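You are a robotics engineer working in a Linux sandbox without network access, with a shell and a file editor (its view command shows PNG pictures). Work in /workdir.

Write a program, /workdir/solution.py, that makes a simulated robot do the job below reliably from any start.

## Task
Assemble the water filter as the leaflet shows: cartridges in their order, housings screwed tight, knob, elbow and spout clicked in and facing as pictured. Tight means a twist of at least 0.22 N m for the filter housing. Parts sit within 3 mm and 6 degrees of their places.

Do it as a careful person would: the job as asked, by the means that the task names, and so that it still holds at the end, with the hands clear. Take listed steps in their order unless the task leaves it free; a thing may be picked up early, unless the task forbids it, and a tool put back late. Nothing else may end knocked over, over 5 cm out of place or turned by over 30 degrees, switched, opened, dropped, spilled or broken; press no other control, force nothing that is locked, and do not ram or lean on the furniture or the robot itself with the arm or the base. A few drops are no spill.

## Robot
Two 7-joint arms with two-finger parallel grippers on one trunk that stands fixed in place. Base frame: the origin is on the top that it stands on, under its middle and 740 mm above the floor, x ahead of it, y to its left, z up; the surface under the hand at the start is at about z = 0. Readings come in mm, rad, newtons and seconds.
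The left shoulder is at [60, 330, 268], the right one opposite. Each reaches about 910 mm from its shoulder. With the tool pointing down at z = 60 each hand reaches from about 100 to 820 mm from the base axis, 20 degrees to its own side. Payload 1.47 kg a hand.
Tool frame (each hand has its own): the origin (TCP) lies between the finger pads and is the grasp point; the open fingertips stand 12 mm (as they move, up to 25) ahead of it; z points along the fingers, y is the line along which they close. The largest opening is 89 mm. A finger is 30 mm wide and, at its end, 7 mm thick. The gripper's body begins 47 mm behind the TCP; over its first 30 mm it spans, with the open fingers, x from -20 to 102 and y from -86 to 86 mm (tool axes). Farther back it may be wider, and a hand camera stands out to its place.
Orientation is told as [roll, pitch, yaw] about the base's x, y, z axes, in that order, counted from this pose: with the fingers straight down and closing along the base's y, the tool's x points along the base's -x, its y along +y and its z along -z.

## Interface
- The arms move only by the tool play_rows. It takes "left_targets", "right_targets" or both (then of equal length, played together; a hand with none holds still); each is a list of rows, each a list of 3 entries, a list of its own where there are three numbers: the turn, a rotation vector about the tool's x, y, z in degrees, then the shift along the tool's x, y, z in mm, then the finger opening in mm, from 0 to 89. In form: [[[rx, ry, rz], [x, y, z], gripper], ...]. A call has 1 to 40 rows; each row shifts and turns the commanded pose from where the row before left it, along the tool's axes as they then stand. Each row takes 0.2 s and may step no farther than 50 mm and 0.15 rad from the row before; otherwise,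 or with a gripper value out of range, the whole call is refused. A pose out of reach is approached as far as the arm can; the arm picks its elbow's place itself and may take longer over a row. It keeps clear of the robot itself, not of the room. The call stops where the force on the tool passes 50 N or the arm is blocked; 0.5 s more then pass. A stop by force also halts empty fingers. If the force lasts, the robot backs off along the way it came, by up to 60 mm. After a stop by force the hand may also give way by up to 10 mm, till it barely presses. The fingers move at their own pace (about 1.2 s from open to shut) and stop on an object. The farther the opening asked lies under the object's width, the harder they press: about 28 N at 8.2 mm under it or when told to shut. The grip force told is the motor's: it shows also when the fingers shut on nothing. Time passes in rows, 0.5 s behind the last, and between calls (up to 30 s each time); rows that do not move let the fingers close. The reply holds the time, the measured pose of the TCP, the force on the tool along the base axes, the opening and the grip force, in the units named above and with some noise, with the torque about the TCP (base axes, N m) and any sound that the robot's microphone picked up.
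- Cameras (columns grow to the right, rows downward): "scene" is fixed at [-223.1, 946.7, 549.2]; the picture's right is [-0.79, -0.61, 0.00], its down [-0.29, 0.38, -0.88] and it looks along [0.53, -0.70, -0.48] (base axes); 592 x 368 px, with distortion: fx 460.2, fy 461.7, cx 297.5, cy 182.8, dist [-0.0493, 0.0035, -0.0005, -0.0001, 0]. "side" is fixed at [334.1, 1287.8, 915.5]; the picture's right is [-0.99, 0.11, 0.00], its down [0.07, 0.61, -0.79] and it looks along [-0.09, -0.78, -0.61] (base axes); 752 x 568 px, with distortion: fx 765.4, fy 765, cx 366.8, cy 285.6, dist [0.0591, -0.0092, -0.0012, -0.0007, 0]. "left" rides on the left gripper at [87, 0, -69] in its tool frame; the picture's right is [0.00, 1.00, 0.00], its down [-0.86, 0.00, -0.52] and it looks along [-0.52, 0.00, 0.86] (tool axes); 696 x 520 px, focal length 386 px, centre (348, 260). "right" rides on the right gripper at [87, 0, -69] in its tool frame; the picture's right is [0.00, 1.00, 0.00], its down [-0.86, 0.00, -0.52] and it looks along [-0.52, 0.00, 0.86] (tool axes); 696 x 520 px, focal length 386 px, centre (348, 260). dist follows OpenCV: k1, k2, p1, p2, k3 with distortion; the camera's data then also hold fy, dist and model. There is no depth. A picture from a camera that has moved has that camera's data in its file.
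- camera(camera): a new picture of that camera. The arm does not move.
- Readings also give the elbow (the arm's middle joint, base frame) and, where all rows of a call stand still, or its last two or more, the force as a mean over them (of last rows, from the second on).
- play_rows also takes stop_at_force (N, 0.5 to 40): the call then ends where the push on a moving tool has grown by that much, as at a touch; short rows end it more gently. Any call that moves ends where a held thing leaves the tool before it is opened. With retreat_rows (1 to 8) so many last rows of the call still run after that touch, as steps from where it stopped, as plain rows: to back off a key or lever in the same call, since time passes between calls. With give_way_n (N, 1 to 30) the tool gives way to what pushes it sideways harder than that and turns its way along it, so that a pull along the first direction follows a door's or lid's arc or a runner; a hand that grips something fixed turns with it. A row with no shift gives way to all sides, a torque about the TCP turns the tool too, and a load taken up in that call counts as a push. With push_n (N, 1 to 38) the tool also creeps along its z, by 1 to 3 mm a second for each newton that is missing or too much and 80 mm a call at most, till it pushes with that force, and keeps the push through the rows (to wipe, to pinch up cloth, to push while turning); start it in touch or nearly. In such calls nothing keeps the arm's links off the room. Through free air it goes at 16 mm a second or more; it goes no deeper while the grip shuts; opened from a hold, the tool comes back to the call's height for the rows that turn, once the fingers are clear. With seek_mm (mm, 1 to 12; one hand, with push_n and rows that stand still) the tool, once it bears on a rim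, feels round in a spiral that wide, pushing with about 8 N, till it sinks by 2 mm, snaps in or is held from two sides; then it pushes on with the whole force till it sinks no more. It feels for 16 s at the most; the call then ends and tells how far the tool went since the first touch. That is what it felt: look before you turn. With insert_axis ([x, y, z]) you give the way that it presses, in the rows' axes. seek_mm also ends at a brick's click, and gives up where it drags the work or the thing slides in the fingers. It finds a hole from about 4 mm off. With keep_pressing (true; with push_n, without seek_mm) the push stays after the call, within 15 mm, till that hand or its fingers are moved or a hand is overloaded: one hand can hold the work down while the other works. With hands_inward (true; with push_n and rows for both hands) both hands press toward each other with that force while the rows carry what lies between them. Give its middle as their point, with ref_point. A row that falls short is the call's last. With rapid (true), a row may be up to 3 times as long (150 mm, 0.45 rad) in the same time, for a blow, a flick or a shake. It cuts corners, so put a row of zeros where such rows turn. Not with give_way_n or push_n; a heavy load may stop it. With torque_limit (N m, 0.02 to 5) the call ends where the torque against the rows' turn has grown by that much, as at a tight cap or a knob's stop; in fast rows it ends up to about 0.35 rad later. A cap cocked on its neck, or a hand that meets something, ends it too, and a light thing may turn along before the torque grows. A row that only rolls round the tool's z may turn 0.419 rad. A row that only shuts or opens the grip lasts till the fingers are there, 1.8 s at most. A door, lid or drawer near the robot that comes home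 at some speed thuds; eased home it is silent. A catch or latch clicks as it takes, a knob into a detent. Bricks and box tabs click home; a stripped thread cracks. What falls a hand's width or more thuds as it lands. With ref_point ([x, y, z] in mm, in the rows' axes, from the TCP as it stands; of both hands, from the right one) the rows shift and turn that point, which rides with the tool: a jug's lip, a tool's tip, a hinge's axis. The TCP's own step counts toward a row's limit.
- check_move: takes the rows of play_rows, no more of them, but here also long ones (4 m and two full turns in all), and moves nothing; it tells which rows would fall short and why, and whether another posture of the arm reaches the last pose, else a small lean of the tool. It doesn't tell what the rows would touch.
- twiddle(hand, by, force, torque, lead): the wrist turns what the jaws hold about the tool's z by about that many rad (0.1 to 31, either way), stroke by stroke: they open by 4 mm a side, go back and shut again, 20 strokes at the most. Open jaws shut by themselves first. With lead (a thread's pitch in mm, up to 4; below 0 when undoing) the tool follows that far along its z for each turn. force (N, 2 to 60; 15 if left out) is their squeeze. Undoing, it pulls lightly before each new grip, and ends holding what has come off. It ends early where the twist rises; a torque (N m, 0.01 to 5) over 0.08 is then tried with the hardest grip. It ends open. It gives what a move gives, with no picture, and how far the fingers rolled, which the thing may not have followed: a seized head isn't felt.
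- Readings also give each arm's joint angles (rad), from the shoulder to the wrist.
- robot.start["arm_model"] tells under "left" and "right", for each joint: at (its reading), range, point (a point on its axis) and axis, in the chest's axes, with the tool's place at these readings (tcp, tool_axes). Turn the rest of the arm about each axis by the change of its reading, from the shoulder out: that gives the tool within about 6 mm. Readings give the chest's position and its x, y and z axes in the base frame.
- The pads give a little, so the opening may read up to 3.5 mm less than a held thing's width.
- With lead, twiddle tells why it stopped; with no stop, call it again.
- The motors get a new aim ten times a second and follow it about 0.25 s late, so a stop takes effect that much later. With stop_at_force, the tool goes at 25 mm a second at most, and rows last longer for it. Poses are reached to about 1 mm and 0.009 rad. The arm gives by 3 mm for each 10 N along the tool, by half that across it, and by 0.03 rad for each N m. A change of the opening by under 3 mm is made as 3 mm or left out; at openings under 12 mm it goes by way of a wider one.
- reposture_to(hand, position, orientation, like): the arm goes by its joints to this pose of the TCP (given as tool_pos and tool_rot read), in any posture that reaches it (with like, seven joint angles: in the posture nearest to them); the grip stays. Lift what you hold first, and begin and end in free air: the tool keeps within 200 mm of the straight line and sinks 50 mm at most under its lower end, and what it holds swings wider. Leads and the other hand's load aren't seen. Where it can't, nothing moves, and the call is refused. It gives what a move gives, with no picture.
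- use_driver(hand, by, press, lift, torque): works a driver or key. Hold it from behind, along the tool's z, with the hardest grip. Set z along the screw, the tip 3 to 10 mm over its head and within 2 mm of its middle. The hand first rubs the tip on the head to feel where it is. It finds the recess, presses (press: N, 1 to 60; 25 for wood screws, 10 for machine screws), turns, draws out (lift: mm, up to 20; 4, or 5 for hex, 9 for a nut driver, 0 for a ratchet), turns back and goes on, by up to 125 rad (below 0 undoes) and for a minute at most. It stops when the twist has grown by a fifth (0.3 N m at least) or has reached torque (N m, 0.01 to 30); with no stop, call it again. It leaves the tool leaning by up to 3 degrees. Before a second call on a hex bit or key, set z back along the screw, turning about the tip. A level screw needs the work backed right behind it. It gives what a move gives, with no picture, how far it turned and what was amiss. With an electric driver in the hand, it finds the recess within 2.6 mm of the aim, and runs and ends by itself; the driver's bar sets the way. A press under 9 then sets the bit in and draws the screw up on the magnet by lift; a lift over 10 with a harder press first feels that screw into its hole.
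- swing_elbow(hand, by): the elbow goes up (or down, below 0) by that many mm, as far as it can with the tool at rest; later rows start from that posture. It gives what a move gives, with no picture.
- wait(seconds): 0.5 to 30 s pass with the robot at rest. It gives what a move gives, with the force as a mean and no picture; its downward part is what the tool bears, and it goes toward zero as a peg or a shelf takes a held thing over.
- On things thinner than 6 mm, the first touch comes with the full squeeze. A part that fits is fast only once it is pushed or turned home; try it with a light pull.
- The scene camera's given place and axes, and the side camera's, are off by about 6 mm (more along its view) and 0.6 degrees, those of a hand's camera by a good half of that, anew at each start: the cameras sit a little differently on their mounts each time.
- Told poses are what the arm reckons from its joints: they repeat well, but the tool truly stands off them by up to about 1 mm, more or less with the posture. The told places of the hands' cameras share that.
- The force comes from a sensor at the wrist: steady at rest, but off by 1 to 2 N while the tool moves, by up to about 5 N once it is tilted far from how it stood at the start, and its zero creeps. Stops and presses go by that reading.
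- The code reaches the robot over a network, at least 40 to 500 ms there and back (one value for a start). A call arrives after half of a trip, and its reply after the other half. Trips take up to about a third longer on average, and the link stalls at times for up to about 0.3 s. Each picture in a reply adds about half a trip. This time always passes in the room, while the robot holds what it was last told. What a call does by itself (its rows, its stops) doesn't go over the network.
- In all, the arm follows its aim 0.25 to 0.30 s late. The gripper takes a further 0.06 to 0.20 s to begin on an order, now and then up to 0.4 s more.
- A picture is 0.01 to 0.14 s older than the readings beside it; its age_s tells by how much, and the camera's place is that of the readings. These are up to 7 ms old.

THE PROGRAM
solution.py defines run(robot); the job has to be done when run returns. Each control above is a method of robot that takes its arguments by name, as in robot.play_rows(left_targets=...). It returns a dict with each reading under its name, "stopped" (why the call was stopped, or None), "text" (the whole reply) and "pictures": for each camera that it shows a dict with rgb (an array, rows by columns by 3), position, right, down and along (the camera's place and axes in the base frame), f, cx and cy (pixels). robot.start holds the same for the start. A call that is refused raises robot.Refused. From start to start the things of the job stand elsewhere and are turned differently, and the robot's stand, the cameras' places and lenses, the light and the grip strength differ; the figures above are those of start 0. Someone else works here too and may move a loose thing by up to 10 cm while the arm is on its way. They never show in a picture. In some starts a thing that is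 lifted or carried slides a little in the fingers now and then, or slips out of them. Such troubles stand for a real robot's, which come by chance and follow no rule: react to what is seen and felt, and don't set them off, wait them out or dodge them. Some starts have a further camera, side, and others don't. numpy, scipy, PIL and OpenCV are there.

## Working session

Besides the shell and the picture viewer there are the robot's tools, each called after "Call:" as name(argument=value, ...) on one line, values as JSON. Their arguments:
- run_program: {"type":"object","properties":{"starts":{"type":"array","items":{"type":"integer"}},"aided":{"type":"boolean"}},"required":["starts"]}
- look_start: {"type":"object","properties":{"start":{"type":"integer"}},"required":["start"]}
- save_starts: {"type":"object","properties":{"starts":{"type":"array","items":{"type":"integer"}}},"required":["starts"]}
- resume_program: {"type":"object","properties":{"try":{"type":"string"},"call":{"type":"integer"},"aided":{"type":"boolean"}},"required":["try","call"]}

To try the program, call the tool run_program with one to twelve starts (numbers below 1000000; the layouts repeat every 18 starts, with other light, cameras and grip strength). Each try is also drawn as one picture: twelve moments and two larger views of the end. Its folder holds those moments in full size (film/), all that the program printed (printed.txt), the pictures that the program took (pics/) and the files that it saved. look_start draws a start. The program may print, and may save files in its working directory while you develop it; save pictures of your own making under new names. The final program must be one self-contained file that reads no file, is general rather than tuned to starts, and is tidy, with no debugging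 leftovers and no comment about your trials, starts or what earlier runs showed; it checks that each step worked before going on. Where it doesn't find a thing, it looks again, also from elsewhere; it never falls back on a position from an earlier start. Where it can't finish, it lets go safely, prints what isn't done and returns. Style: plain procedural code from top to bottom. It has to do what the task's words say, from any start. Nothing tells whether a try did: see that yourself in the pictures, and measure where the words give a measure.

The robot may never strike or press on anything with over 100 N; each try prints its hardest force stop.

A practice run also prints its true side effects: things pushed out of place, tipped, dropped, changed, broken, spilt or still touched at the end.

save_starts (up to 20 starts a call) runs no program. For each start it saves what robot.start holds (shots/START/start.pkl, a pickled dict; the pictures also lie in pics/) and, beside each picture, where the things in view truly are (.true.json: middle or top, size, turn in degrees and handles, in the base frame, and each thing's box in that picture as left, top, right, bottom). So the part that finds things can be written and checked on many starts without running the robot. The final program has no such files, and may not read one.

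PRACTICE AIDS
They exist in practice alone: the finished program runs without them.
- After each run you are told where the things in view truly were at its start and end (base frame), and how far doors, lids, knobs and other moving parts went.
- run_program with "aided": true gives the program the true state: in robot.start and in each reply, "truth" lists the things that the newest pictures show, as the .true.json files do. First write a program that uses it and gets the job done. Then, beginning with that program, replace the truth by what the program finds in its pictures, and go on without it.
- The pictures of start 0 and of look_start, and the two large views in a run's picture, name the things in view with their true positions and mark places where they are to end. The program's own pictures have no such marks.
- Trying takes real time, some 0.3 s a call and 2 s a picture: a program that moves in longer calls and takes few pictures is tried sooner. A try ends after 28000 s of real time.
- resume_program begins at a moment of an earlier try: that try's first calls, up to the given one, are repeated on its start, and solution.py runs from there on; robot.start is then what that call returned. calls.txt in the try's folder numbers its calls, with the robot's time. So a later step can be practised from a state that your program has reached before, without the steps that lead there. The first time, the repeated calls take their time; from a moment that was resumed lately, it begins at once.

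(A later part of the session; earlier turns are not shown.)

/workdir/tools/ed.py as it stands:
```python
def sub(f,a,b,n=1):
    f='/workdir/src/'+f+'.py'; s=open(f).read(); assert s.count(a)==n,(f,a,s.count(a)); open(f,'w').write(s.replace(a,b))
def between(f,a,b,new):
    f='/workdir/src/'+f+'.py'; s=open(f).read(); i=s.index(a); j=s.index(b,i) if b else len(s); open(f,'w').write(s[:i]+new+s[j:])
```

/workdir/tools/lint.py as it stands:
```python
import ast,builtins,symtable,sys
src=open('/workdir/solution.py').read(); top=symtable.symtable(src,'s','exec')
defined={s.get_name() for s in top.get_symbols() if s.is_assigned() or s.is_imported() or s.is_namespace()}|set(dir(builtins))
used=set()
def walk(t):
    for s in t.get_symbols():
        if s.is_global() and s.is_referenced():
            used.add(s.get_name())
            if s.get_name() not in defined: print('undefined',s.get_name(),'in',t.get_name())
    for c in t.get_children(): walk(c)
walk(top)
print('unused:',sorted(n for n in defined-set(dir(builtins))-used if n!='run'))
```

```bash
cd /workdir; cat src/j_work.py
```

```text
# ---------------------------------------------------------------- taking and leaving parts

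# For each part, heights over its seat: where it may first touch, and where it rests before it is pressed, screwed or
# dropped home; and how far the hand may lean as it puts the part there.
CARTRIDGE_FIT = (27, 0, 45)
FITS = {"ring": (21, 19, 0), "white cartridge": CARTRIDGE_FIT, "black cartridge": CARTRIDGE_FIT,
        "orange cartridge": CARTRIDGE_FIT, "cap": (7, 0, 30), "housing": (87, 10, 0), "knob": (11, 1.5, 15),
        "cup": (6, 0, 30), "elbow": (14.5, 1.5, 15), "spout": (15, 1, 15)}
# Where to feel for a hole, along the camera's view and across it. A picture tells less along the view.
FEELERS = sorted(([0.95 * (i + j % 2 / 2), 0.8 * j, 0] for i, j in product(range(-5, 6), repeat=2)),
                 key=lambda off: np.hypot(off[0], 1.4 * off[1]))
THREAD_PITCH = 3
TIGHT = 0.33


def tilt_between(T, other):
    return np.degrees(np.arccos(np.clip(T[:3, 2] @ other[:3, 2], -1, 1)))


def look_again(part, views):
    """Brings a loose part's pose up to date from close pictures, or marks it as lost. Tells whether it is much as it was."""
    kind, was, others = part["kind"], part["pose"], other_solids(part)
    askew = 3 < tilt_between(was, np.eye(4)) % 90 < 87
    T, sure, _ = confirm_facing(views, kind, was, [3, 3, 2, 4, 4, 5] if askew else [3, 3, 0.5, 0.7, 0.7, 5], others)
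    note("look_again", kind, len(views), sure, apply(T - was, middle(kind)), tilt_between(T, was))
    if sure < 0.5:
        here = centre_of(part)[:2]
        found = find(views, kind, here - 130, here + 130, others, 1, [was])
        if found and found[0][0] > max(sure + 0.1, 0.42):
            part["pose"] = found[0][1]
            return False
    if sure < (0.3 if len(views) == 1 else 0.36):
        lose(part, centre_of(part))
        raise Trouble(f"the {kind} is not where it was")
    part["pose"] = T
    return kind not in FACING or T[:3, 0] @ was[:3, 0] > 0.97


def look_closely(part):
    """Makes sure from all sides of a loose part and of its loose neighbours, which it may have knocked."""
    place, part["doubtful"] = centre_of(part), False
    views = close_views(place)
    part["mistaken"].append(part["pose"])
    for attempt in range(2 if views else 0):
        look_again(part, views)
    part["mistaken"].pop()
    for other in loose_parts():
        if other is not part and np.linalg.norm(centre_of(other) - place) < 100 and len(views_of(views, centre_of(other))) > 1:
            look_again(other, views_of(views, centre_of(other)))


def check_load(hand):
    part = bot["held"][hand]
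    if part and opening(hand) < bot["grip"][hand] + 2.2:
        bot["held"][hand] = None
        lose(part, tool_pose(hand)[:3, 3])
        raise Trouble(f"the {part['kind']} slipped out of the {hand} hand")


def twist(hand, by, torque):
    """Turns a housing along its thread by so many rad. Tells whether the twist rose to this torque (N m)."""
    bot["reading"] = bot["robot"].twiddle(hand=hand, by=by, force=20, torque=torque, lead=float(np.sign(by)) * THREAD_PITCH)
    bot["grip"][hand] = opening(hand)
    note("  twiddle", tool_pose(hand)[:3, 3], " ".join(bot["reading"]["text"].split("\n")[-3:]).split("]]")[-1])
    return "rose to the torque" in bot["reading"]["text"]


def take(part, plan):
    """Looks at the part from just above it, comes down round it, grips it and lifts it clear."""
    hand, kind, width = plan["hand"], part["kind"], plan["width"]
    _, q, way, part["pose"] = plan["take"]
    if not bring(hand, q, way[0]):
        raise Trouble(f"the {hand} arm has no clear way to the {kind}")
    set_grip(hand, wide_for(kind, width))
    if not look_again(part, [snap(hand)]):
        raise Trouble(f"the {kind} has moved")
    back, tool, lifted = way_at(kind, part["pose"], plan["in_hand"], way[2][2, 3] - way[1][2, 3])
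    if tool_gap([back, (back + tool) / 2, tool], hand_balls(wide_for(kind, width)), part) < -1:
        raise Trouble(f"there is no room round the {kind}")
    move(hand, back)
    near = tool + (back - tool) * 0.06
    part["missed"].append(inverse(plan["in_hand"]))
    part["doubtful"] = True
    blocked = move(hand, near, 5, touch=5) and move(hand, near, 2, touch=5)
    if not blocked and kind == "ring":
        touch_down(hand, tool, 2.5, 0.8, 2)
    elif blocked or move(hand, tool, 2, touch=4) and np.linalg.norm((tool_pose(hand) - tool)[:3, 3]) > 2.5:
        move(hand, back)
        raise Trouble(f"the fingers met something on their way to the {kind}")
    set_grip(hand, width - 10 if width > 22 else 0)
    note("grip", kind, opening(hand), (tool_pose(hand) - tool)[:3, 3])
    if abs(opening(hand) - width + 0.7) > 3:
        set_grip(hand, wide_for(kind, width))
        move(hand, back)
        raise Trouble(f"the fingers did not close on the {kind}")
    in_hand = shifted(plan["in_hand"], (inverse(tool_pose(hand)) @ tool)[:3, 3] * [1, 0, 1])
    on_base = inverse(world["base"]["pose"]) @ part["pose"]
    part.update(home=plan["take"], pose=None, in_hand=in_hand, width=width, missed=[], mistaken=[], doubtful=False)
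    bot["held"][hand] = part
    if kind == "housing" and on_base[2, 2] > 0.95 and np.linalg.norm(on_base[:2, 3] - NECKS, axis=1).min() < 8:
        twist(hand, -26, 0.6)
        set_grip(hand, width - 10)
    nudge(hand, 18 * Z, 5)
    move(hand, lifted, 15)
    check_load(hand)


def measure_load(hand, view):
    """Finds how the part sits in the hand, for it may have slid down or, more seldom, tipped. Tells whether it shows."""
    part = bot["held"][hand]
    kind, was = part["kind"], view["tool"] @ part["in_hand"]
    pinch = pose(spin(Z, heading(view["tool"][:3, 1]) - 90), apply(view["tool"], (fingertip(part["width"]) - 4) * Z))

    def fit_from(axis, tip, drop, spread):
        start = shifted(pinch @ pose(spin(axis, tip)) @ inverse(pinch) @ was, -drop * Z)
        return confirm([view], kind, start, spread, about=pinch, widths=(3, 1.5, 0.8, 0.5, 0.4))

    def merit(fit):
        strayed = 0.004 * tilt_between(fit[0], was) + 0.06 * min(1, np.linalg.norm((fit[0] - was)[:3, 3]) / 4)
        return (fit[1] - 0.15 - strayed) * np.sqrt(min(fit[2], fits[0][2] + 10))

    fits = [fit_from(Y, 0, drop, [0.7, 0.4, 1 if drop else 0.5, 0.7, 1, 1]) for drop in range(0, 21, 2)]
    if max(fits, key=merit)[1] < 0.5:
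        tips = product((X, Y), range(-84, 85, 8), [0]) if kind == "ring" else product([Y], range(-36, 37, 8), (0, 6, 12))
        fits += [fit_from(*tip, [2, 0.5, 2, 2, 4, 2]) for tip in tips]
    T, sure, _ = max(fits, key=merit)
    note("in hand", part["kind"], fits[0][1], sure, *(lambda c: (c[:3, 3], np.degrees(Rotation.from_matrix(c[:3, :3]).as_rotvec())))(inverse(pinch) @ T @ inverse(was) @ pinch))
    if sure > 0.35:
        part["in_hand"] = inverse(view["tool"]) @ T
    return sure > 0.35


def tool_for(hand, T):
    """The tool's pose that brings the held part into this pose. A round part may be turned in any way about its axis."""
    part = bot["held"][hand]
    tool = T @ inverse(part["in_hand"])
    if part["kind"] not in FACING and abs(T[2, 2]) > 0.9:
        tool = pose(spin(Z, heading(tool_pose(hand)[:3, 1]) - heading(tool[:3, 1])), T[:3, 3]) @ pose(None, -T[:3, 3]) @ tool
    return tool


def has_room(hand, tool):
    part = bot["held"][hand]
    return (tool_gap([tool], hand_balls(loose_for(part["kind"], part["width"])), part) > -2
            and follow(hand, joints(hand), tool, -0.1)[1][0])


def carry(hand, leg):
    if not bring(hand, leg[1], leg[2][0]):
        raise Trouble(f"the {hand} arm has no clear way with the {bot['held'][hand]['kind']}")
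    check_load(hand)


def let_go(hand, T):
    """Opens the fingers round a part that now rests in this pose, and draws back."""
    part = bot["held"][hand]
    set_grip(hand, loose_for(part["kind"], part["width"]))
    part["pose"], bot["held"][hand] = T, None
    play(hand, still(2))
    back = unit(0.6 * Z - tool_pose(hand)[:3, 2])
    nudge(hand, 30 * back, 6)
    nudge(hand, 90 * back)


def put_down(hand, leg):
    """Sets the held part down on the table, or back where it came from, feeling for the touch."""
    part, (_, _, way, T) = bot["held"][hand], leg
    carry(hand, leg)
    measure_load(hand, snap(hand))
    tool = tool_for(hand, T)
    if not has_room(hand, tool):
        tool = way[1]
    move(hand, pose(tool[:3, :3], [*tool[:2, 3], tool_pose(hand)[2, 3]]))
    if part["kind"] in FACING and T[2, 2] > 0.9:
        if move(hand, shifted(tool, 20 * Z), 5, touch=5) or not feel_in(hand, tool, 18, 3):
            raise Trouble(f"the {part['kind']} does not go back")
    else:
        move(hand, shifted(tool, 8 * Z), 5, touch=4)
        touch_down(hand, tool, 12, 1, 2.5)
    check_load(hand)
    note("put down", part["kind"], (tool_pose(hand) - tool)[:3, 3])
    let_go(hand, tool_pose(hand) @ part["in_hand"])


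def hover(hand, tool):
    """Moves to a pose nearby, and again while the held part misses its place."""
    for attempt in range(3):
        move(hand, tool, 3)
        if np.linalg.norm(((tool_pose(hand) - tool) @ bot["held"][hand]["in_hand"])[:2, 3]) < 0.3:
            break


def feel_in(hand, tool, height, slack):
    """Lowers the held part from this height over the pose till it rests. At a rim it feels round, and on where it sinks."""
    kind = bot["held"][hand]["kind"]
    view = spin(Z, heading(tool[:3, :3] @ CAMERA[:3, 2]))
    centre, deepest, number, bot["clicked"] = np.zeros(3), np.inf, 0, False

    def left():
        return tool_pose(hand)[2, 3] - tool[2, 3]

    for attempt in range(32):
        off = centre + view @ FEELERS[number]
        hover(hand, shifted(tool, off + height * Z))
        move(hand, shifted(tool, off - 10 * Z), 1.2, touch=3)
        note("  felt", attempt, off, (tool_pose(hand) - tool)[:3, 3])
        if kind in CLICKING and left() > slack:
            push_down(hand, 7, 12, give_way_n=2)
            note("  pushed", (tool_pose(hand) - tool)[:3, 3], bot["clicked"])
            if kind != "spout" and attempt == 0 and left() > FITS[kind][0] - FITS[kind][1] - 4:
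                push_down(hand, 7, 4, seek_mm=3)
                note("  sought", (tool_pose(hand) - tool)[:3, 3], bot["clicked"])
        check_load(hand)
        if left() < slack or kind in CLICKING and bot["clicked"]:
            return np.linalg.norm((tool_pose(hand) - tool)[:2, 3]) < 7
        if left() < deepest - 0.6:
            centre, deepest, number = (tool_pose(hand) - tool)[:3, 3] * [1, 1, 0], left(), 0
        if np.linalg.norm(centre) > 6:
            break
        height, number = left() + 3, number + 1
    return False


def put_on_base(hand, leg):
    """Carries the held part over its place, aims by a picture of both, and lowers it till it rests. Gives its pose."""
    part, base = bot["held"][hand], world["base"]
    kind, (entry, rest, _) = part["kind"], FITS[part["kind"]]
    on_base = inverse(base["pose"]) @ leg[3]
    carry(hand, leg)
    for height in (entry - rest + 12, entry - rest + 3):
        view = snap(hand)
        check_load(hand)
        if not measure_load(hand, view):
            raise Trouble(f"it does not show how the {kind} sits in the hand")
        refit_base([view])
        T = base["pose"] @ on_base
        if kind == "cap":
            T = pose(T[:3, :3], cartridge_top([view], T) - 6.4 * Z)
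        tool = tool_for(hand, T)
        note("aim", kind, (T - leg[3])[:3, 3], (tool - leg[2][1])[:3, 3])
        if not has_room(hand, tool):
            raise Trouble(f"the {kind} has slid too far in the fingers")
        move(hand, pose(tool[:3, :3], [*tool[:2, 3], max(tool_pose(hand)[2, 3], tool[2, 3] + height)]))
        if move(hand, shifted(tool, height * Z), 5, touch=4):
            raise Trouble(f"the {kind} met something over its place")
    if not feel_in(hand, tool, height, 2.5):
        raise Trouble(f"the {kind} does not go in")
    if kind == "ring":
        hover(hand, pose(tool[:3, :3], [*tool[:2, 3], tool_pose(hand)[2, 3] + 1]))
    return T


def cartridge_top(views, T):
    """The middle of the top of the cartridge under this pose."""
    part = min((part for part in world["parts"] if "cartridge" in part["kind"] and part["seat"] is not None),
               key=lambda part: np.linalg.norm((part["pose"] - T)[:2, 3]))
    others = other_solids(part) + held_solids()
    fit, sure, _ = confirm(views, part["kind"], part["pose"], [0.4, 0.4, 0.3, 1, 1, 0.1], others, part["pose"], (2, 1, 0.6, 0.4))
    note("cartridge top", sure, apply(fit - part["pose"], 85.4 * Z))
    return apply(fit if sure > 0.25 else part["pose"], 85.4 * Z)


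def click_in(hand):
    """Presses the held part straight down, harder and harder. Tells whether it clicked or holds against a light pull."""
    start = tool_pose(hand)
    for force in (14, 17, 20, 24):
        if not bot["clicked"] and tool_pose(hand)[2, 3] > start[2, 3] - 5:
            push_down(hand, force, 4, give_way_n=3)
            note("  press", force, (tool_pose(hand) - start)[:3, 3], np.array(bot["reading"][hand + "_ft_force"]), bot["clicked"])
    if bot["clicked"]:
        return True
    play(hand, still(3))
    nudge(hand, 0.3 * max(0, bot["reading"][hand + "_ft_force"][2]) * Z, 1)
    resting = tool_pose(hand)
    fast = nudge(hand, 5 * Z, 1, touch=4)
    note("  pull", fast)
    move(hand, resting, 1)
    return fast


def press_on_top(hand, part):
    """Presses a part that has just been let go with the shut fingertips. Tells whether it clicked."""
    turn, top = tool_pose(hand)[:3, :3], apply(part["pose"], bounds(SHAPES[part["kind"]])[1][2] * Z)
    tool = pose(turn, top - fingertip(0) * turn[:, 2])
    set_grip(hand, 0)
    move(hand, pose(turn, [*tool[:2, 3], tool_pose(hand)[2, 3]]))
    move(hand, shifted(tool, 12 * Z), 5, touch=4)
    move(hand, shifted(tool, -5 * Z), 1.2, touch=4)
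    push_down(hand, 28, 10)
    note("  on top", (tool_pose(hand) - tool)[:3, 3], np.array(bot["reading"][hand + "_ft_force"]), bot["clicked"])
    nudge(hand, 100 * Z, 10)
    return bot["clicked"]


def screw_on(hand, seat):
    """Takes a new grip on the housing, square to its neck, and turns it. Tells whether it came tight."""
    set_grip(hand, 62)
    height = seat[2, 3] + FITS["housing"][1] + 70 + fingertip(51)
    move(hand, pose(tool_turn(heading(-tool_pose(hand)[:3, 0])), [*seat[:2, 3], height]), 3)
    return any(twist(hand, 22, TIGHT) for attempt in range(3))


def sighted_at(part, T, views):
    """The pose near this one in which the pictures show the part, or None. A ring may have caught on the rim of its neck."""
    kind, others = part["kind"], other_solids(part)
    if kind == "ring":
        poses = [T] + [T @ pose(spin(Z, yaw)) @ pose(spin(Y, -19), -24 * X) @ pose(None, 25 * X) for yaw in range(0, 360, 20)]
        shares = [paint_share(views, SHAPES[kind], option, others) - 0.1 * (option is T) for option in poses]
        note("ring?", len(views), shares[0], max(shares[1:]))
        return poses[np.argmax(shares)] if max(shares) > 0.33 else None
    fit, sure, _ = confirm_facing(views, kind, T, [1, 1, 2, 2, 2, 4], others, widths=(3, 1.5, 0.8, 0.5))
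    note("seated?", kind, len(views), sure, apply(fit - T, middle(kind)), tilt_between(fit, T), heading((T[:3, :3].T @ fit[:3, 0])))
    return fit if sure > {"knob": 0.25, "cup": 0.48}.get(kind, 0.35) else None


def is_seated(part, seat, views, leeway=1):
    """Whether the pictures show the part in this pose on the base. Its pose becomes what they show."""
    T = world["base"]["pose"] @ seat
    fit = part["pose"] = sighted_at(part, T, views)
    if fit is None:
        return False
    off = np.linalg.norm(apply(fit - T, middle(part["kind"])))
    turned = abs(heading(T[:3, :3].T @ fit[:3, 0])) if part["kind"] in FACING else 0
    if off < 2.3 * leeway and max(tilt_between(fit, T), turned) < 4.5 * leeway:
        part["pose"] = T
    return part["pose"] is T


def check_seat(part, views):
    """Makes sure that a fitted part is home, by these pictures and, in doubt, by more from round about."""
    seat = part["seat"]
    if is_seated(part, seat, views):
        return
    place = apply(world["base"]["pose"] @ seat, middle(part["kind"]))
    part["pose"] = world["base"]["pose"] @ seat
    views = close_views(place)
    refit_base(views)
    if not is_seated(part, seat, views, 3 if part["kind"] in CLICKING else 1.15):
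        part["seat"] = None
        if part["pose"] is None:
            lose(part, place)
        raise Trouble(f"the {part['kind']} is not home")


def finger_work(ways, gap, part):
    """Brings an empty hand with this opening to the start of the best of these ways. Gives hand and way, or None."""
    for hand in sorted(HANDS, key=is_parked):
        found = reach(hand, ways, hand_balls(gap), part)
        if found and bring(hand, found[1], ways[found[2]][0]):
            set_grip(hand, gap)
            return hand, ways[found[2]]
    return None


def press_ring(part, seat):
    """Pushes down a ring that has caught on the rim of its neck, with a finger on either side of the neck."""
    tools = [pose(tool_turn(heading(part["pose"][:3, 0]) + yaw), apply(world["base"]["pose"] @ seat, (6 + fingertip(45)) * Z))
             for yaw in (90, -90, 70, -70, 110, -110)]
    found = finger_work([[shifted(tool, 110 * Z), tool] for tool in tools], 50, part)
    if found:
        hand, (above, tool) = found
        set_grip(hand, 45)
        move(hand, shifted(tool, 22 * Z))
        move(hand, shifted(tool, 22 * Z))
        move(hand, tool, 1.5, touch=12)
        note("pressed", (tool_pose(hand) - tool)[:3, 3], np.array(bot["reading"][hand + "_ft_force"]))
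        set_grip(hand, 55)
        move(hand, above, 10)
        check_fitting(hand, part, seat)
    return bool(found)


def check_fitting(hand, part, seat):
    set_grip(hand, 89)
    part["seat"] = seat
    views = [snap(hand)]
    refit_base(views)
    check_seat(part, views)


def draw_ring(part, by):
    """Draws a ring that no hand can take so far along its rack or over the table, with shut fingers inside it."""
    way, ways = unit(by), []
    for yaw, lean in product(range(-60, 61, 15), (20, -20, 35, -35, 50, -50)):
        turn = tool_turn(heading(way) + yaw + 180 * (lean < 0), lean)
        tool = pose(turn, part["pose"][:3, 3] + 10 * way + 1.5 * Z - turn @ [-15 * np.sign(lean), 0, fingertip(0)])
        ways.append([shifted(tool, 120 * unit(0.6 * Z - turn[:, 2])), tool, shifted(tool, by + 8 * way), shifted(tool, by + 100 * Z)])
    found = finger_work(ways, 0, part)
    if found:
        hand, (back, *poses) = found
        was = part["pose"]
        if not look_again(part, [snap(hand)]):
            raise Trouble("the ring has moved")
        inside, drawn, above = (shifted(tool, (part["pose"] - was)[:3, 3]) for tool in poses)
        move(hand, inside + (back - inside) * 0.1, 5, touch=4)
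        if move(hand, inside, 1.2, touch=2.5):
            nudge(hand, 1.2 * Z)
        note("drawing", (tool_pose(hand) - inside)[:3, 3])
        nudge(hand, (drawn - inside)[:3, 3], 4, touch=5)
        note("drawn", (tool_pose(hand) - drawn)[:3, 3])
        part["pose"] = shifted(part["pose"], ((tool_pose(hand) - inside)[:3, 3] - 8 * way) * [1, 1, 0])
        nudge(hand, -3 * way + 10 * Z, 3)
        move(hand, above)
    return bool(found)
```

```bash
cd /workdir; cat src/k_main.py; cat /tmp/before1.txt | tail -3; ps aux | grep t31 | head -3
```

```text
# ---------------------------------------------------------------- the job

def seat_at(place, height, facing=0):
    return pose(spin(Z, facing), [*place, height])


# The leaflet's steps in their order, each with its parts and their poses on the base.
STEPS = [[("ring", seat_at(neck, PLATE)) for neck in NECKS],
         [(colour + " cartridge", seat_at(neck, PLATE)) for colour, neck in zip(("white", "black", "orange"), NECKS)],
         [("cap", seat_at(neck, 111)) for neck in NECKS],
         [("housing", seat_at(neck, 36)) for neck in NECKS],
         [("knob", seat_at(SHAFT, 38)), ("cup", seat_at(DRIP_RING, PLATE))],
         [("elbow", seat_at(INLET, 48, 90)), ("spout", seat_at(OUTLET, 34, 180))]]
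MOST_TROUBLES = 9


def plan_fitting(part, seat, any_facing=False):
    """The move that puts a part in its seat, or only sets it into its socket facing any way."""
    kind = part["kind"]
    T = shifted(world["base"]["pose"] @ seat, FITS[kind][1] * Z)
    targets = turned_round(T, T[:3, 3]) if any_facing or kind not in FACING else [T]
    plan = plan_move(part, targets, 100 if any_facing else FITS[kind][2], LIP.get(kind, 0))
    return plan and {**plan, "end": "socket" if any_facing else "seat"}


def best_with_sequel(part, plans, plan_sequel):
    """Of these moves, the one that costs least together with what has to follow it."""
    was, options = part["pose"], []
    for plan in filter(None, plans):
        part["pose"] = plan["leave"][3]
        sequel = plan_sequel()
        part["pose"] = was
        if sequel:
            options.append({**plan, "cost": plan["cost"] + sequel["cost"]})
    return min(options, key=lambda option: option["cost"], default=None)


def plan_standing(part, seat, spots):
    """A move that stands the part up, in its socket or on one of these spots, so that the next one can fit it."""
    if part["kind"] in FACING:
        plans = [plan_fitting(part, seat, any_facing=True)]
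    else:
        plans = [plan_move(part, resting_at(part["kind"], UPRIGHT, spot)) for spot in spots]
    return best_with_sequel(part, plans, lambda: plan_fitting(part, seat))


def plan_laying(part, seat, spots):
    """A move that lays the part on its side on one of these spots, turned so that it can be stood up from there."""
    turns = [spin(X, 90), spin(X, -90)] if part["kind"] in FACING else [ROLLED] * (part["kind"] != "ring")
    for spot, turn in product(spots, turns):
        plans = [plan_move(part, [T]) for T in resting_at(part["kind"], turn, spot)[::2]]
        plan = best_with_sequel(part, plans, lambda: plan_fitting(part, seat) or plan_standing(part, seat, [spot]))
        if plan:
            return plan
    return None


def plan_clearing(part, away_from):
    """A move that takes a part out of the way, to rest as it does now."""
    turn = max(rests(part["kind"]), key=lambda rest: rest[2] @ part["pose"][2, :3])
    spots = [] if part["kind"] in FACING and turn[2, 2] > 0.5 else free_spots(part, away_from)
    return next(filter(None, (plan_move(part, resting_at(part["kind"], turn, spot)) for spot in spots)), None)


def ways_to_draw(part, seat):
    """The clear shifts of a ring, along its rack or else over the table, after which a hand can fit it."""
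    was = part["pose"]
    places = world["rack"] if 6 < was[2, 3] < 16 else free_spots(part)
    for by in sorted((np.r_[place[:2] - was[:2, 3], 0] for place in places), key=np.linalg.norm):
        if np.linalg.norm(by) > 30 and room_gap(apply(was, 8 * Z) + np.linspace(0.3, 1, 12)[:, None] * by, 28, part) > 0:
            part["pose"] = shifted(was, by)
            plan, part["pose"] = plan_fitting(part, seat), was
            if plan:
                yield by


def carry_out(part, seat, plan):
    """Takes the part and leaves it as planned. In its seat, it is made fast and checked."""
    hand, kind = plan["hand"], part["kind"]
    part["moves"] += 1
    take(part, plan)
    if plan["end"] == "table":
        return put_down(hand, plan["leave"])
    T = put_on_base(hand, plan["leave"])
    if plan["end"] == "socket":
        return let_go(hand, T)
    fast = click_in(hand) if kind in CLICKING else kind != "housing" or screw_on(hand, world["base"]["pose"] @ seat)
    let_go(hand, T)
    if not fast and not (kind in ("knob", "elbow") and press_on_top(hand, part)):
        raise Trouble(f"the {kind} does not come fast")
    world["daring"] = 0
    check_fitting(hand, part, seat)


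def clear_away(part, places):
    plan = plan_clearing(part, places)
    if plan:
        carry_out(part, None, plan)
    return bool(plan)


def find_missing(kind):
    """Looks for a part that is not in sight: under the parts that stand raised, and all over the table."""
    part = next(part for part in world["parts"] if part["kind"] == kind and part["seat"] is None)
    for other in loose_parts():
        place = centre_of(other)
        if lowest(other["kind"], other["pose"]) > 4 and other["kind"] not in ("ring", "spout") and clear_away(other, [place]):
            part["last"] = place[:2]
            break
    if not search(part):
        raise Trouble(f"no {kind} is to be seen")


def advance(kind, seat):
    """Makes the next move that brings such a part nearer to this seat. Tells whether there was one."""
    if all(part["kind"] != kind for part in loose_parts()):
        find_missing(kind)
    for part in loose_parts():
        if part["kind"] == kind and part["doubtful"] and part["pose"] is not None:
            look_closely(part)
    free = [part for part in loose_parts() if part["kind"] == kind and not lies_under(part)]
    axis = apply(world["base"]["pose"] @ seat, np.arange(0, 60, 5)[:, None] * Z)
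    for part in loose_parts():
        if distance_to(axis, solids_of(part)).min() < bounds(SHAPES[kind])[1][1]:
            if part["kind"] != kind and clear_away(part, axis[:1]):
                return True
            if part["kind"] == kind == "ring" and np.linalg.norm((centre_of(part) - axis[0])[:2]) < 8 and press_ring(part, seat):
                return True
            if part["kind"] == kind:
                free = [part]
    for planner in (lambda part: plan_fitting(part, seat), lambda part: plan_standing(part, seat, free_spots(part)),
                    lambda part: plan_laying(part, seat, free_spots(part)[:4])):
        options = [(plan["cost"], k, plan) for k, plan in enumerate(map(planner, free)) if plan]
        if options:
            _, k, plan = min(options)
            carry_out(free[k], seat, plan)
            return True
    return kind == "ring" and any(draw_ring(part, by) for part in free for by in ways_to_draw(part, seat))


def make_room(kind, seat):
    """Where no hand can get at a part or its seat: looks more closely, then shifts the part, then its neighbours."""
    ours = [part for part in loose_parts() if part["kind"] == kind]
    for part in sorted(ours, key=lambda part: part["remedies"]):
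        part["remedies"] += 1
        if part["remedies"] == 1:
            if clutter_distance(centre_of(part)[None] + 70 * Z)[0] < 90:
                look_round(centre_of(part))
            return look_closely(part)
        if part["remedies"] % 3 == 2 and not lies_under(part) and clear_away(part, [centre_of(part)]):
            return
    places = [centre_of(part) for part in ours] + [apply(world["base"]["pose"], seat[:3, 3])]
    others = [(min(np.linalg.norm((centre_of(other) - place)[:2]) for place in places), other)
              for other in loose_parts() if other["kind"] != kind]
    for distance, other in sorted(others, key=lambda near: near[0] + 60 * near[1]["moves"]):
        if distance < 150 and clear_away(other, places):
            return
    world["daring"] = min(world["daring"] + 3, 9)
    raise Trouble(f"no hand can get at the {kind}")


def open_seats(step):
    return [(kind, seat) for kind, seat in step if all(part["seat"] is not seat for part in world["parts"])]


def inspect():
    """Looks at the base from four sides, to see where it stands and whether the parts that show on it are still home."""
    place = world["base"]["pose"][:3, 3]
    views = close_views(place + 50 * Z)
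    try:
        refit_base(views)
    except Trouble:
        base = find_base(views, place[:2] - 200, place[:2] + 200, 4)
        move_base(look_for_base()[0] if base is None else base)
        views = close_views(world["base"]["pose"][:3, 3] + 50 * Z)
        refit_base(views)
    housed = [part["seat"][1, 3] for part in fitted_parts() if part["kind"] == "housing"]
    for part in fitted_parts():
        if part["kind"] == "housing" or part["seat"][1, 3] not in housed:
            check_seat(part, views)
    return views


def fell_on_its_seat(part, views):
    """Whether a lost part has dropped just where it was to go. One that is not screwed or clicked may then be home."""
    loose = part["kind"] in ("housing", *CLICKING)
    for kind, seat in open_seats(chain(*STEPS)):
        if kind == part["kind"]:
            if is_seated(part, shifted(seat, loose * FITS[kind][1] * Z), views) and not loose:
                part["seat"] = seat
            if part["pose"] is not None:
                return True
    return False


def catch_up():
    """Checks the work so far, and finds the parts that got lost."""
    views = inspect()
    world["in doubt"] = False
    for part in world["parts"]:
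        if part["pose"] is None and part["last"] is not None and not fell_on_its_seat(part, views) and not search(part):
            part["last"] = None


def draw_up(hand):
    """Lifts a hand, with what it holds, over the things on the table."""
    balls = riding_balls(hand)
    low = (apply(tool_pose(hand), balls[:, :3])[:, 2] - balls[:, 3]).min()
    if low < 150:
        way = Z if bot["held"][hand] else unit(0.6 * Z - tool_pose(hand)[:3, 2])
        nudge(hand, min((150 - low) / way[2], 80) * way, 8)
        nudge(hand, max(0, 150 - low - 80 * way[2]) * Z, 8)


def places_to_leave(hand):
    """Ways to put the held part back where it came from, or else on a free spot. A ring that leans is laid flat."""
    part = bot["held"][hand]
    kind = part["kind"]
    turns = [turn for turn in rests(kind) if kind not in FACING or abs(turn[2, 2]) < 0.5]
    elsewhere = (best_way(hand, part, resting_at(kind, turn, spot), part["in_hand"], part["width"], False, CRUISE_HEIGHT + 10)
                 for turn, spot in product(turns, free_spots(part)))
    _, _, way, was = part["home"]
    askew = kind == "ring" and max(tilt_between(was, np.eye(4)), tilt_between(way[1] @ part["in_hand"], was)) > 8
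    return chain([] if askew else [part["home"]], filter(None, elsewhere), [part["home"]])


def recover(hand):
    """Gets a hand free and up after a trouble."""
    for leg in islice(places_to_leave(hand), 4) if bot["held"][hand] else [None]:
        try:
            draw_up(hand)
            check_load(hand)
            if bot["held"][hand]:
                put_down(hand, leg)
            return
        except Trouble as trouble:
            print(trouble)


def assemble():
    """Makes move after move for the first of the leaflet's steps that is not done, till none is left or too much goes wrong."""
    troubles = np.zeros(len(STEPS), int)
    for move_number in range(120):
        number = next((k for k, step in enumerate(STEPS) if open_seats(step)), -1)
        if troubles[number] > MOST_TROUBLES or any(bot["held"].values()):
            return
        world.update(unrest=0.6 * troubles[number], takes={})
        seats = open_seats(STEPS[number])
        try:
            if world["in doubt"] or not seats:
                catch_up()
                if not any(map(open_seats, STEPS)):
                    return
            elif not any(advance(kind, seat) for kind, seat in seats):
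                make_room(*seats[0])
        except Trouble as trouble:
            print(trouble)
            troubles[number] += 1
            for hand in HANDS:
                recover(hand)


def withdraw(hand):
    """Lowers what the hand still holds till it rests, lets go, and parks the arm."""
    if bot["held"][hand]:
        nudge(hand, -tool_pose(hand)[2, 3] * Z, 4, touch=3)
        let_go(hand, tool_pose(hand) @ bot["held"][hand]["in_hand"])
    park(hand)


def run(robot):
    begin(robot)
    for attempt in range(2):
        try:
            survey()
            assemble()
            break
        except Trouble as trouble:
            print(trouble)
    for hand in HANDS:
        try:
            withdraw(hand)
        except Trouble as trouble:
            print(trouble)
    left = [kind for step in STEPS for kind, _ in open_seats(step)]
    print("Not in place: " + ", ".join(left) if left else "The water filter is assembled.")
92 state 95s LEFT ['elbow'] cap l 15>15 c12 | LOOK | housi*T r 44>45 c8 | LOOK | housi*T l 0>90 c12 | housi*T r 31>30 c11 | LOOKROUND | LOOK
95 state 72s LEFT [] LOOK | LOOK | LOOK | LOOK | housi*T l 2>0 c17 | LOOK | LOOK | knob l 15>15 c15 | elbow*S l 0>90 c22 | elbow l 0>0 c10
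97 state 208s LEFT [] housi*T l 15>15 c11 | housi*T l 30>30 c8 | elbow*S l 15>75 c13
agent    25403  0.0  0.0   4320  2640 ?        S    11:00   0:00 grep t31
```

```bash
cd /workdir; cat /tmp/before1.txt | tail -4; ps aux | grep t31 | head -3; J=/tmp/bash_jobs.1000/94415b392289; cat $J/stdout $J/stderr; ls -la /tmp/e.py
```

```text
95 state 72s LEFT [] LOOK | LOOK | LOOK | LOOK | housi*T l 2>0 c17 | LOOK | LOOK | knob l 15>15 c15 | elbow*S l 0>90 c22 | elbow l 0>0 c10
97 state 208s LEFT [] housi*T l 15>15 c11 | housi*T l 30>30 c8 | elbow*S l 15>75 c13
98 state 210s LEFT [] cap l 0>0 c9 | housi*T l 0>0 c17 | elbow*S l 15>75 c14
99 state 38s LEFT [] cap l 15>15 c14 | housi*T l 44>45 c8 | elbow*T l 15>15 c22 | elbow*S l 15>75 c12
agent    25519  0.0  0.0   4320  2636 ?        S    11:04   0:00 grep t31
    gaps = np.min([distance_to(np.c_[cells, np.full(len(cells), z)], filled) for z in (10, 25, 45, 90)], 0)
    heights[(gaps.reshape(heights.shape) < beside) & (heights < lower_than)] = 0
    set_heights(ndimage.grey_opening(heights, (2, 2)))


unused: ['time']
-rw-r--r-- 1 agent agent 7723 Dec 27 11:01 /tmp/e.py
```

```bash
cd /workdir; cat /tmp/e.py; cat tools/t54.py
```

```text
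exec(open('/workdir/tools/ed.py').read())
# facing
sub('f_parts', '''KIT = {''', '''SHAPES["bend"] = SHAPES["spout"][4:]
KIT = {''')
between('g_find', 'def confirm_facing', 'def apart', '''def confirm_facing(views, kind, T, spread, others, **options):
    """The same for a part that, if it stands in a socket, may also have turned about its axis. A spout shows that by its bend."""
    def facing(fit):
        return confirm(views, "bend", fit[0], [0.1] * 6, others, widths=[0.5]) if kind == "spout" else fit

    fit = confirm(views, kind, T, spread, others, **options)
    _, sure, seen = facing(fit)
    if kind not in FACING or T[2, 2] < 0.9 or sure > 0.6:
        return fit
    turned = [confirm(views, kind, T @ pose(spin(Z, yaw)), spread, others, **options) for yaw in range(8, 360, 8)]
    best, (_, surer, _) = max(zip(turned, map(facing, turned)), key=lambda both: (both[1][1] - 0.25) * np.sqrt(min(both[1][2], seen + 10)))
    return best if surer > sure + (0.12 if kind == "spout" else 0.15) else fit


''')
# leaning
sub('f_parts', '''def bounds(solids):''', '''def leans(kind, T):
    """Whether a part in this pose neither stands nor lies flat."""
    return max(abs(T[2, 2]), abs(T[2, 1]) if kind in FACING else np.hypot(*T[2, :2])) < 0.998


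def bounds(solids):''')
sub('j_work', '''    askew = 3 < tilt_between(was, np.eye(4)) % 90 < 87
    T, sure, _ = confirm_facing(views, kind, was, [3, 3, 2, 4, 4, 5] if askew else [3, 3, 0.5, 0.7, 0.7, 5], others)''',
'''    T, sure, _ = confirm_facing(views, kind, was, [3, 3, 2, 4, 4, 5] if leans(kind, was) else [3, 3, 0.5, 0.7, 0.7, 5], others)''')
sub('j_work', '''            part["pose"] = found[0][1]
            return False
    if sure < (0.3 if len(views) == 1 else 0.36):''', '''            part.update(pose=found[0][1], doubtful=len(views) == 1)
            return False
    if sure < (0.3 if len(views) == 1 or kind == "housing" else 0.36):''')
sub('j_work', '''    part["pose"] = T
    return kind not in FACING or T[:3, 0] @ was[:3, 0] > 0.97''', '''    turned = kind in FACING and T[:3, 0] @ was[:3, 0] < 0.97
    part.update(pose=T, doubtful=turned and len(views) == 1)
    return not turned''')
sub('j_work', 'missed=[], mistaken=[], doubtful=False)', 'last=None, missed=[], mistaken=[], doubtful=False)')
sub('j_work', '''    part["pose"], bot["held"][hand] = T, None
''', '''    part.update(pose=T, doubtful=part["kind"] == "spout" or leans(part["kind"], T))
    bot["held"][hand] = None
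''')
sub('i_plan', '''        leans = [np.degrees''', '''        tilts = [np.degrees''')
sub('i_plan', '''        if not level or leans[1] > lean + 2 or abs(targets[0][2, :3] @ grip[1]) > 0.2 or kind == "ring" and (angle or leans[0] > 35):''',
'''        if not level or tilts[1] > lean + 2 or abs(targets[0][2, :3] @ grip[1]) > 0.2:
            continue
        if kind == "ring" and (angle or tilts[0] > 35):''')
sub('i_plan', '''sum((angle / 45) ** 2 for angle in leans) / 2 + leans[1] / 15''', '''sum((tilt / 45) ** 2 for tilt in tilts) / 2 + tilts[1] / 15''')
sub('i_plan', '''    for share in (0, 0.2, 0.4):
        if (distance_to(apply(tool + share * (back - tool), balls[:, :3]), placed(SHAPES[kind], poses[0])) < balls[:, 3] - 1).any():
            return None
''', '''    passing = np.vstack([apply(tool + share * (back - tool), balls[:, :3]) for share in np.arange(12) / 15])
    if (distance_to(passing, placed(SHAPES[kind], poses[0])).reshape(12, -1) < balls[:, 3] - 1).any():
        return None
''')
between('k_main', 'def plan_clearing', 'def ways_to_draw', '''def plan_clearing(part, away_from):
    """A move that takes a part out of the way, to rest as it does now. One that leans is laid flat or else left to settle."""
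    kind, now = part["kind"], part["pose"][:3, :3]
    turns = flat_rests(kind, now)[:1] + [now] * bool(leans(kind, now))
    spots = [] if kind in FACING and now[2, 2] > 0.9 else free_spots(part, away_from)
    return next(filter(None, (plan_move(part, resting_at(kind, turn, spot)) for turn, spot in product(turns, spots))), None)


''')
sub('i_plan', '''def resting_at(kind, turn, spot):''', '''def flat_rests(kind, like):
    """The ways in which a part can rest on the bare table, the one most like this pose first."""
    return sorted((turn for turn in rests(kind) if kind not in FACING or abs(turn[2, 2]) < 0.5), key=lambda turn: -turn[2] @ like[2, :3])


def resting_at(kind, turn, spot):''')
between('k_main', 'def places_to_leave', 'def recover', '''def places_to_leave(hand):
    """Ways to put the held part back where it came from, or else on a free spot.

    The free spot comes first for a ring that leans and for a part that has been tried from its place again and again.
    """
    part = bot["held"][hand]
    kind, (_, _, way, was) = part["kind"], part["home"]
    elsewhere = (best_way(hand, part, resting_at(kind, turn, spot), part["in_hand"], part["width"], False, CRUISE_HEIGHT + 10)
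                 for turn, spot in product(flat_rests(kind, was), free_spots(part, [was[:3, 3]] * (part["moves"] > 2))))
    askew = kind == "ring" and max(tilt_between(was, np.eye(4)), tilt_between(way[1] @ part["in_hand"], was)) > 8
    stuck = part["moves"] > 2 and part["moves"] % 2 and was[2, 2] < 0.9
    return chain([] if askew or stuck else [part["home"]], islice(filter(None, elsewhere), 2), [part["home"]])


''')
sub('k_main', 'for leg in islice(places_to_leave(hand), 4) if', 'for leg in places_to_leave(hand) if')
# low clutter
between('g_find', 'def strike_from_clutter', None, '''def strike_from_clutter(solids, beside=14, lower_than=np.inf):
    """Takes from the map what lies so close beside these solids."""
    cells, heights = map_cells().reshape(-1, 2), world["heights"].copy()
    filled = [(T, half, bore and 0, paint) for T, half, bore, paint in solids]
    gaps = np.min([distance_to(np.c_[cells, np.full(len(cells), z)], filled) for z in (10, 25, 45, 90)], 0)
    heights[(gaps.reshape(heights.shape) < beside) & (heights < lower_than)] = 0
    set_heights(ndimage.grey_opening(heights, (2, 2)))


''')
sub('k_main', '''            return look_closely(part)
''', '''            look_closely(part)
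            return strike_from_clutter(solids_of(part), 28, lowest(kind, part["pose"]) + 44)
''')
# base out of sight
sub('h_survey', '''def refit_base(views):
    """Finds the base anew as these pictures show it; the parts on it go along."""''', '''def refit_base(views, must_show=True):
    """Finds the base anew as these pictures show it; the parts on it go along."""''')
sub('h_survey', '''    if sure < 0.35:
        T, sure, _ = confirm(views, "base", base["pose"], [10,''', '''    if sure < 0.35 and not must_show:
        return
    if sure < 0.35:
        T, sure, _ = confirm(views, "base", base["pose"], [10,''')
sub('j_work', '''        refit_base([view])
        T = base["pose"] @ on_base''', '''        refit_base([view], must_show=view["tool"][2, 2] < -0.8)
        T = base["pose"] @ on_base''')
sub('j_work', '''            raise Trouble(f"the {kind} met something over its place")
    if not feel_in(hand, tool, height, 2.5):
''', '''            world["in doubt"] = True
            raise Trouble(f"the {kind} met something over its place")
    if not feel_in(hand, tool, height, 2.5):
        world["in doubt"] = True
''')
sub('j_work', '''        if left() < slack or kind in CLICKING and bot["clicked"]:''', '''        if left() < slack + 3 * (attempt > 0 and kind in FACING) or kind in CLICKING and bot["clicked"]:''')
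sub('k_main', '''    if not fast and not (kind in ("knob", "elbow") and press_on_top(hand, part)):
''', '''    if kind in ("knob", "elbow") and not bot["clicked"]:
        fast = press_on_top(hand, part) or fast
    if not fast:
''')
# t54.py run:state ...: all else fitted, plan the spout from where it lies
import sys; A=sys.argv[1:]; sys.argv[1:]=['lib']
exec(open('/workdir/tools/t50.py').read())
def setup(a):
    r,st=a.split(':'); loadstate('/workdir/runs/%s/state_%s.pkl'%(r,st)); world['in doubt']=False; world['first views']=[]
    for kind,seat in open_seats(chain(*STEPS)):
        if kind!='spout':
            q=[q for q in world['parts'] if q['kind']==kind and q['seat'] is None][0]; q['seat']=seat; q['pose']=world['base']['pose']@seat
    p=[p for p in world['parts'] if p['kind']=='spout'][0]; p['remedies']=0; p['doubtful']=False
    return p
MOST_TROUBLES=4
_co=carry_out
def carry_out(part,seat,plan):
    _co(part,seat,plan)
    if plan['end']=='table' and abs(part['pose'][2,1])<0.99 and part['kind']=='spout':
        T=part['pose']; R=Rotation.align_vectors([np.sign(T[2,1])*Z],[T[:3,1]])[0].as_matrix(); c=centre_of(part)
        T=pose(R,c)@pose(None,-c)@T; part['pose']=shifted(T,-lowest('spout',T)*Z)
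for a in A:
    if a[0]=='-': continue
    p=setup(a); OUT.clear(); t=time.time(); u=p['pose'][2,:3].copy(); c=centre_of(p)
    import io,contextlib
    with contextlib.redirect_stdout(io.StringIO()): assemble()
    print(a,c.round(),u,'OK' if p['seat'] is not None else 'FAIL','daring',world['daring'],OUT,'%.0fs'%(time.time()-t),flush=True)
```

```bash
cd /workdir; J=/tmp/bash_jobs.1000/94415b392289; tail -n +6 $J/stdout | cut -c1-220; (timeout 560 python tools/t54.py 039_start140:443 039_start141:199 039_start143:439 039_start145:271 > /tmp/s1.txt 2>&1 &  timeout 560 python tools/t54.py 039_start146:298 039_start148:313 039_start154:258 > /tmp/s2.txt 2>&1; wait); cat /tmp/s1.txt /tmp/s2.txt | cut -c1-300
```

```text
unused: ['time']
90 state 59s LEFT [] cap l 30>30 c11 | housi*T l 1>90 c7 | housi*T l 44>45 c12 | housi*T r 14>75 c10 | elbow*S l 15>75 c21 | elbow l 0>0 c11
no hand can get at the elbow
92 state 97s LEFT [] cap l 15>15 c12 | LOOK | housi*T r 44>45 c8 | LOOK | housi*T l 0>90 c12 | housi*T r 31>30 c11 | LOOKROUND | LOOK | elbow*T r 0>0 c24 | elbow*S l 15>75 c12
95 state 66s LEFT [] LOOK | LOOK | LOOK | LOOK | housi*T l 2>0 c17 | LOOK | LOOK | knob l 15>15 c15 | elbow*S l 0>90 c22 | elbow l 0>0 c10
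97 state 195s LEFT [] housi*T l 15>15 c11 | housi*T l 30>30 c8 | elbow*S l 15>75 c13
98 state 201s LEFT [] cap l 0>0 c9 | housi*T l 0>0 c17 | elbow*S l 15>75 c14
99 state 37s LEFT [] cap l 15>15 c14 | housi*T l 44>45 c8 | elbow*T l 15>15 c22 | elbow*S l 15>75 c12
no hand can get at the elbow
no hand can get at the elbow
101 state 50s LEFT ['elbow'] housi*T l 14>75 c7 | LOOKROUND | LOOK
missing housing
missing housing
102 state 16s LEFT ['housing', 'knob', 'cup'] LOOK | LOOK
103 state 47s LEFT [] ring l 0>0 c12 | housi*T l 30>60 c14 | housi*T r 15>75 c17 | elbow*S l 15>75 c21 | elbow l 0>0 c14
104 state 51s LEFT [] housi*T l 44>45 c8 | housi*T r 60>30 c9 | elbow*T r 0>0 c12 | elbow*S l 15>75 c11
106 state 64s LEFT [] ring l 0>0 c8 | LOOK | LOOK | LOOK | LOOK | LOOK | housi*T l 40>45 c9 | LOOK | housi*T r 0>90 c12 | elbow*T r 15>15 c29 | elbow*S l 15>75 c14
107 state 62s LEFT [] housi*T l 15>75 c8 | housi*T l 14>75 c10 | housi*T r 30>30 c14 | elbow*S l 15>75 c15
< no hand can get at the elbow
< 92 state LEFT ['elbow'] cap l 15>15 c12 | LOOK | housi*T r 44>45 c8 | LOOK | housi*T l 0>90 c12 | housi*T r 31>30 c11 | LOOKROUND | LOOK
039_start140:443 [ 293. -355.   19.] [-0.02  0.99 -0.13] OK daring 0 ['LOOKROUND', 'LOOK', 'spout*S r 22>75 c11', 'spout l 0>0 c1'] 9s
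039_start141:199 [321. 106.  14.] [-0.07  1.   -0.03] OK daring 0 ['spout*S l 32>60 c9', 'spout l 0>0 c0'] 1s
039_start143:439 [ 339. -212.   15.] [-0.27  0.95  0.14] OK daring 0 ['LOOKROUND', 'LOOK', 'spout r 67>15 c12'] 7s
039_start145:271 [ 321. -195.   11.] [-0.02  1.    0.02] OK daring 0 ['spout*S l 29>60 c9', 'spout l 0>0 c0'] 1s
039_start146:298 [ 306. -305.   13.] [ 0.09 -1.   -0.01] OK daring 6 ['LOOKROUND', 'LOOK', 'spout*T r 59>60 c28', 'spout*S r 60>30 c7', 'spout r 0>0 c1'] 29s
039_start148:313 [ 238. -466.   35.] [-0.22 -0.96  0.18] OK daring 0 ['LOOKROUND', 'LOOK', 'spout*T r 26>26 c7', 'spout*S r 15>75 c13', 'spout r 0>0 c1'] 14s
039_start154:258 [ 332. -148.   12.] [0.03 1.   0.02] OK daring 0 ['spout*S r 29>60 c6', 'spout l 0>0 c1'] 1s
```

```bash
cd /workdir; cat dev/x7.py; echo ------; cat dev/run1.py | head -60; cat tools/dev.sh tools/final.sh; tail -5 solution.py; ls -la solution.py
```

```text
MOST_TROUBLES = 6
STEPS[:] = [STEPS[4][:1], STEPS[5]]
DROPPED = set()
_take = take
def take(part, plan):
    _take(part, plan)
    hand, kind = plan["hand"], part["kind"]
    rng = np.random.default_rng(int(abs(world["base"]["pose"][1, 3]) * 100) + len(DROPPED))
    if kind == "spout" and kind not in DROPPED:
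        DROPPED.add(kind)
        g = bot["grip"][hand]
        R = tool_pose(hand)[:3, :3]
        nudge(hand, -rng.uniform(0, 50) * Z)
        turn = R.T @ (spin(Z, rng.uniform(0, 360)) @ X) * 2.5
        play(hand, [(turn, np.zeros(3))] * int(rng.integers(1, 4)))
        set_grip(hand, min(89, part["width"] + 14)); set_grip(hand, g)
        note("DROP", kind)
        check_load(hand)
_click_in = click_in
def click_in(hand):
    kind = bot["held"][hand]["kind"]
    if kind != "spout" and kind + "x" not in DROPPED and int(world["base"]["pose"][1, 3]) % 2 == (kind == "knob"):
        DROPPED.add(kind + "x")
        old = push_down
        globals()["push_down"] = lambda hand, force, rows, **o: old(hand, 4, rows, **o)
        try: return _click_in(hand)
        finally: globals()["push_down"] = old
    return _click_in(hand)
------
MOST_TROUBLES = 6

def fmt(a):
    if isinstance(a, np.ndarray): return "[" + " ".join("%.1f" % x for x in a.ravel()) + "]"
    if isinstance(a, (float, np.floating)): return "%.2f" % a
    return str(a)
def note(*a): print("#%d t%.0f" % (bot["robot"].n, bot["reading"]["time_s"]), *map(fmt, a))
def dump(name):
    pickle.dump({"world": {k: v for k, v in world.items() if k not in ("templates", "first views", "takes")},
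                 "bot": {k: v for k, v in bot.items() if k not in ("robot", "reading")}}, open(name, "wb"))
_carry_out = carry_out
def carry_out(part, seat, plan):
    w, l = plan["take"][2][1], plan["leave"][2][1]
    LOG["tag"] = part["kind"]
    bot["aim"] = {h: tool_pose(h) for h in HANDS}; dump("state_%d.pkl" % bot["robot"].n) if DUMP else 0
    note("== MOVE", part["kind"], plan["hand"], plan["end"], plan["cost"], "lean %.0f>%.0f" % tuple(np.degrees(np.arccos(np.clip(-x[2, 2], -1, 1))) for x in (w, l)),
         centre_of(part), "->", plan["leave"][3][:3, 3])
    return _carry_out(part, seat, plan)
_survey = survey
def survey():
    LOG["tag"] = "survey"
    _survey()

DUMP = True
_begin = begin
def begin(robot):
    if robot.start["time_s"] < 1: return _begin(robot)
    import glob, os, re
    found = []
    for f in sorted(glob.glob("/workdir/runs/*/printed.txt")):
        for n, t in re.findall(r"^#(\d+) t(\d+) == MOVE", open(f).read(), re.M):
            g = os.path.dirname(f) + "/state_%s.pkl" % n
            if abs(int(t) - robot.start["time_s"]) < 40 and os.path.exists(g):
                S = pickle.load(open(g, "rb"))
                found.append((round(sum(np.linalg.norm(S["bot"]["aim"][h][:3, 3] - robot.start[h + "_tool_pos"]) for h in HANDS) / 5), abs(int(t) - robot.start["time_s"]), -len(found), g, int(n), S))
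    d, _, _, g, robot.n, S = min(found)
    print("resuming", g, d)
    world.update(S["world"], templates={}); bot.update(S["bot"], robot=robot, reading=robot.start)
    for p in world["parts"]:
        for step in STEPS:
            for k, seat in step:
                if p["seat"] is not None and k == p["kind"] and np.allclose(p["seat"][:2, 3], seat[:2, 3]): p["seat"] = seat
    world["first views"] = []; world.setdefault("laid out", []); bot.setdefault("clicked", False)
    world.setdefault("rack", []); world.setdefault("in doubt", False)
    move_base(world["base"]["pose"])
    play("left", still())
    globals()["survey"] = lambda: None
_run = run
def run(robot):
    try:
        _run(Spy(robot))
    except Exception:
        import traceback; traceback.print_exc(file=sys.stdout)
    note("END")
    print(" " * 3000)
_advance = advance
def advance(kind, seat):
    k = next(k for k, step in enumerate(STEPS) if open_seats(step))
    if INSPECT and k != LOG.setdefault("step", k):
        LOG["step"] = k; LOG["tag"] = "inspect"; note("== INSPECT"); views = inspect()
#!/bin/sh
# dev.sh [devfile [run call]]
cd /workdir; cat dev/rec.py dev/${1:-run1}.py > /tmp/d.py
tools/build.sh /tmp/d.py; python tools/lint.py
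#!/bin/sh
# final.sh: joins the pieces, without the notes
cd /workdir
cat src/[a-z]_*.py | grep -v '^ *note(' > solution.py
python tools/lint.py; python -m py_compile solution.py; wc -l solution.py; grep -c 'note' solution.py
        old = push_down
        globals()["push_down"] = lambda hand, force, rows, **o: old(hand, 4, rows, **o)
        try: return _click_in(hand)
        finally: globals()["push_down"] = old
    return _click_in(hand)
-rw-r--r-- 1 agent agent 115575 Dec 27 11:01 solution.py
```

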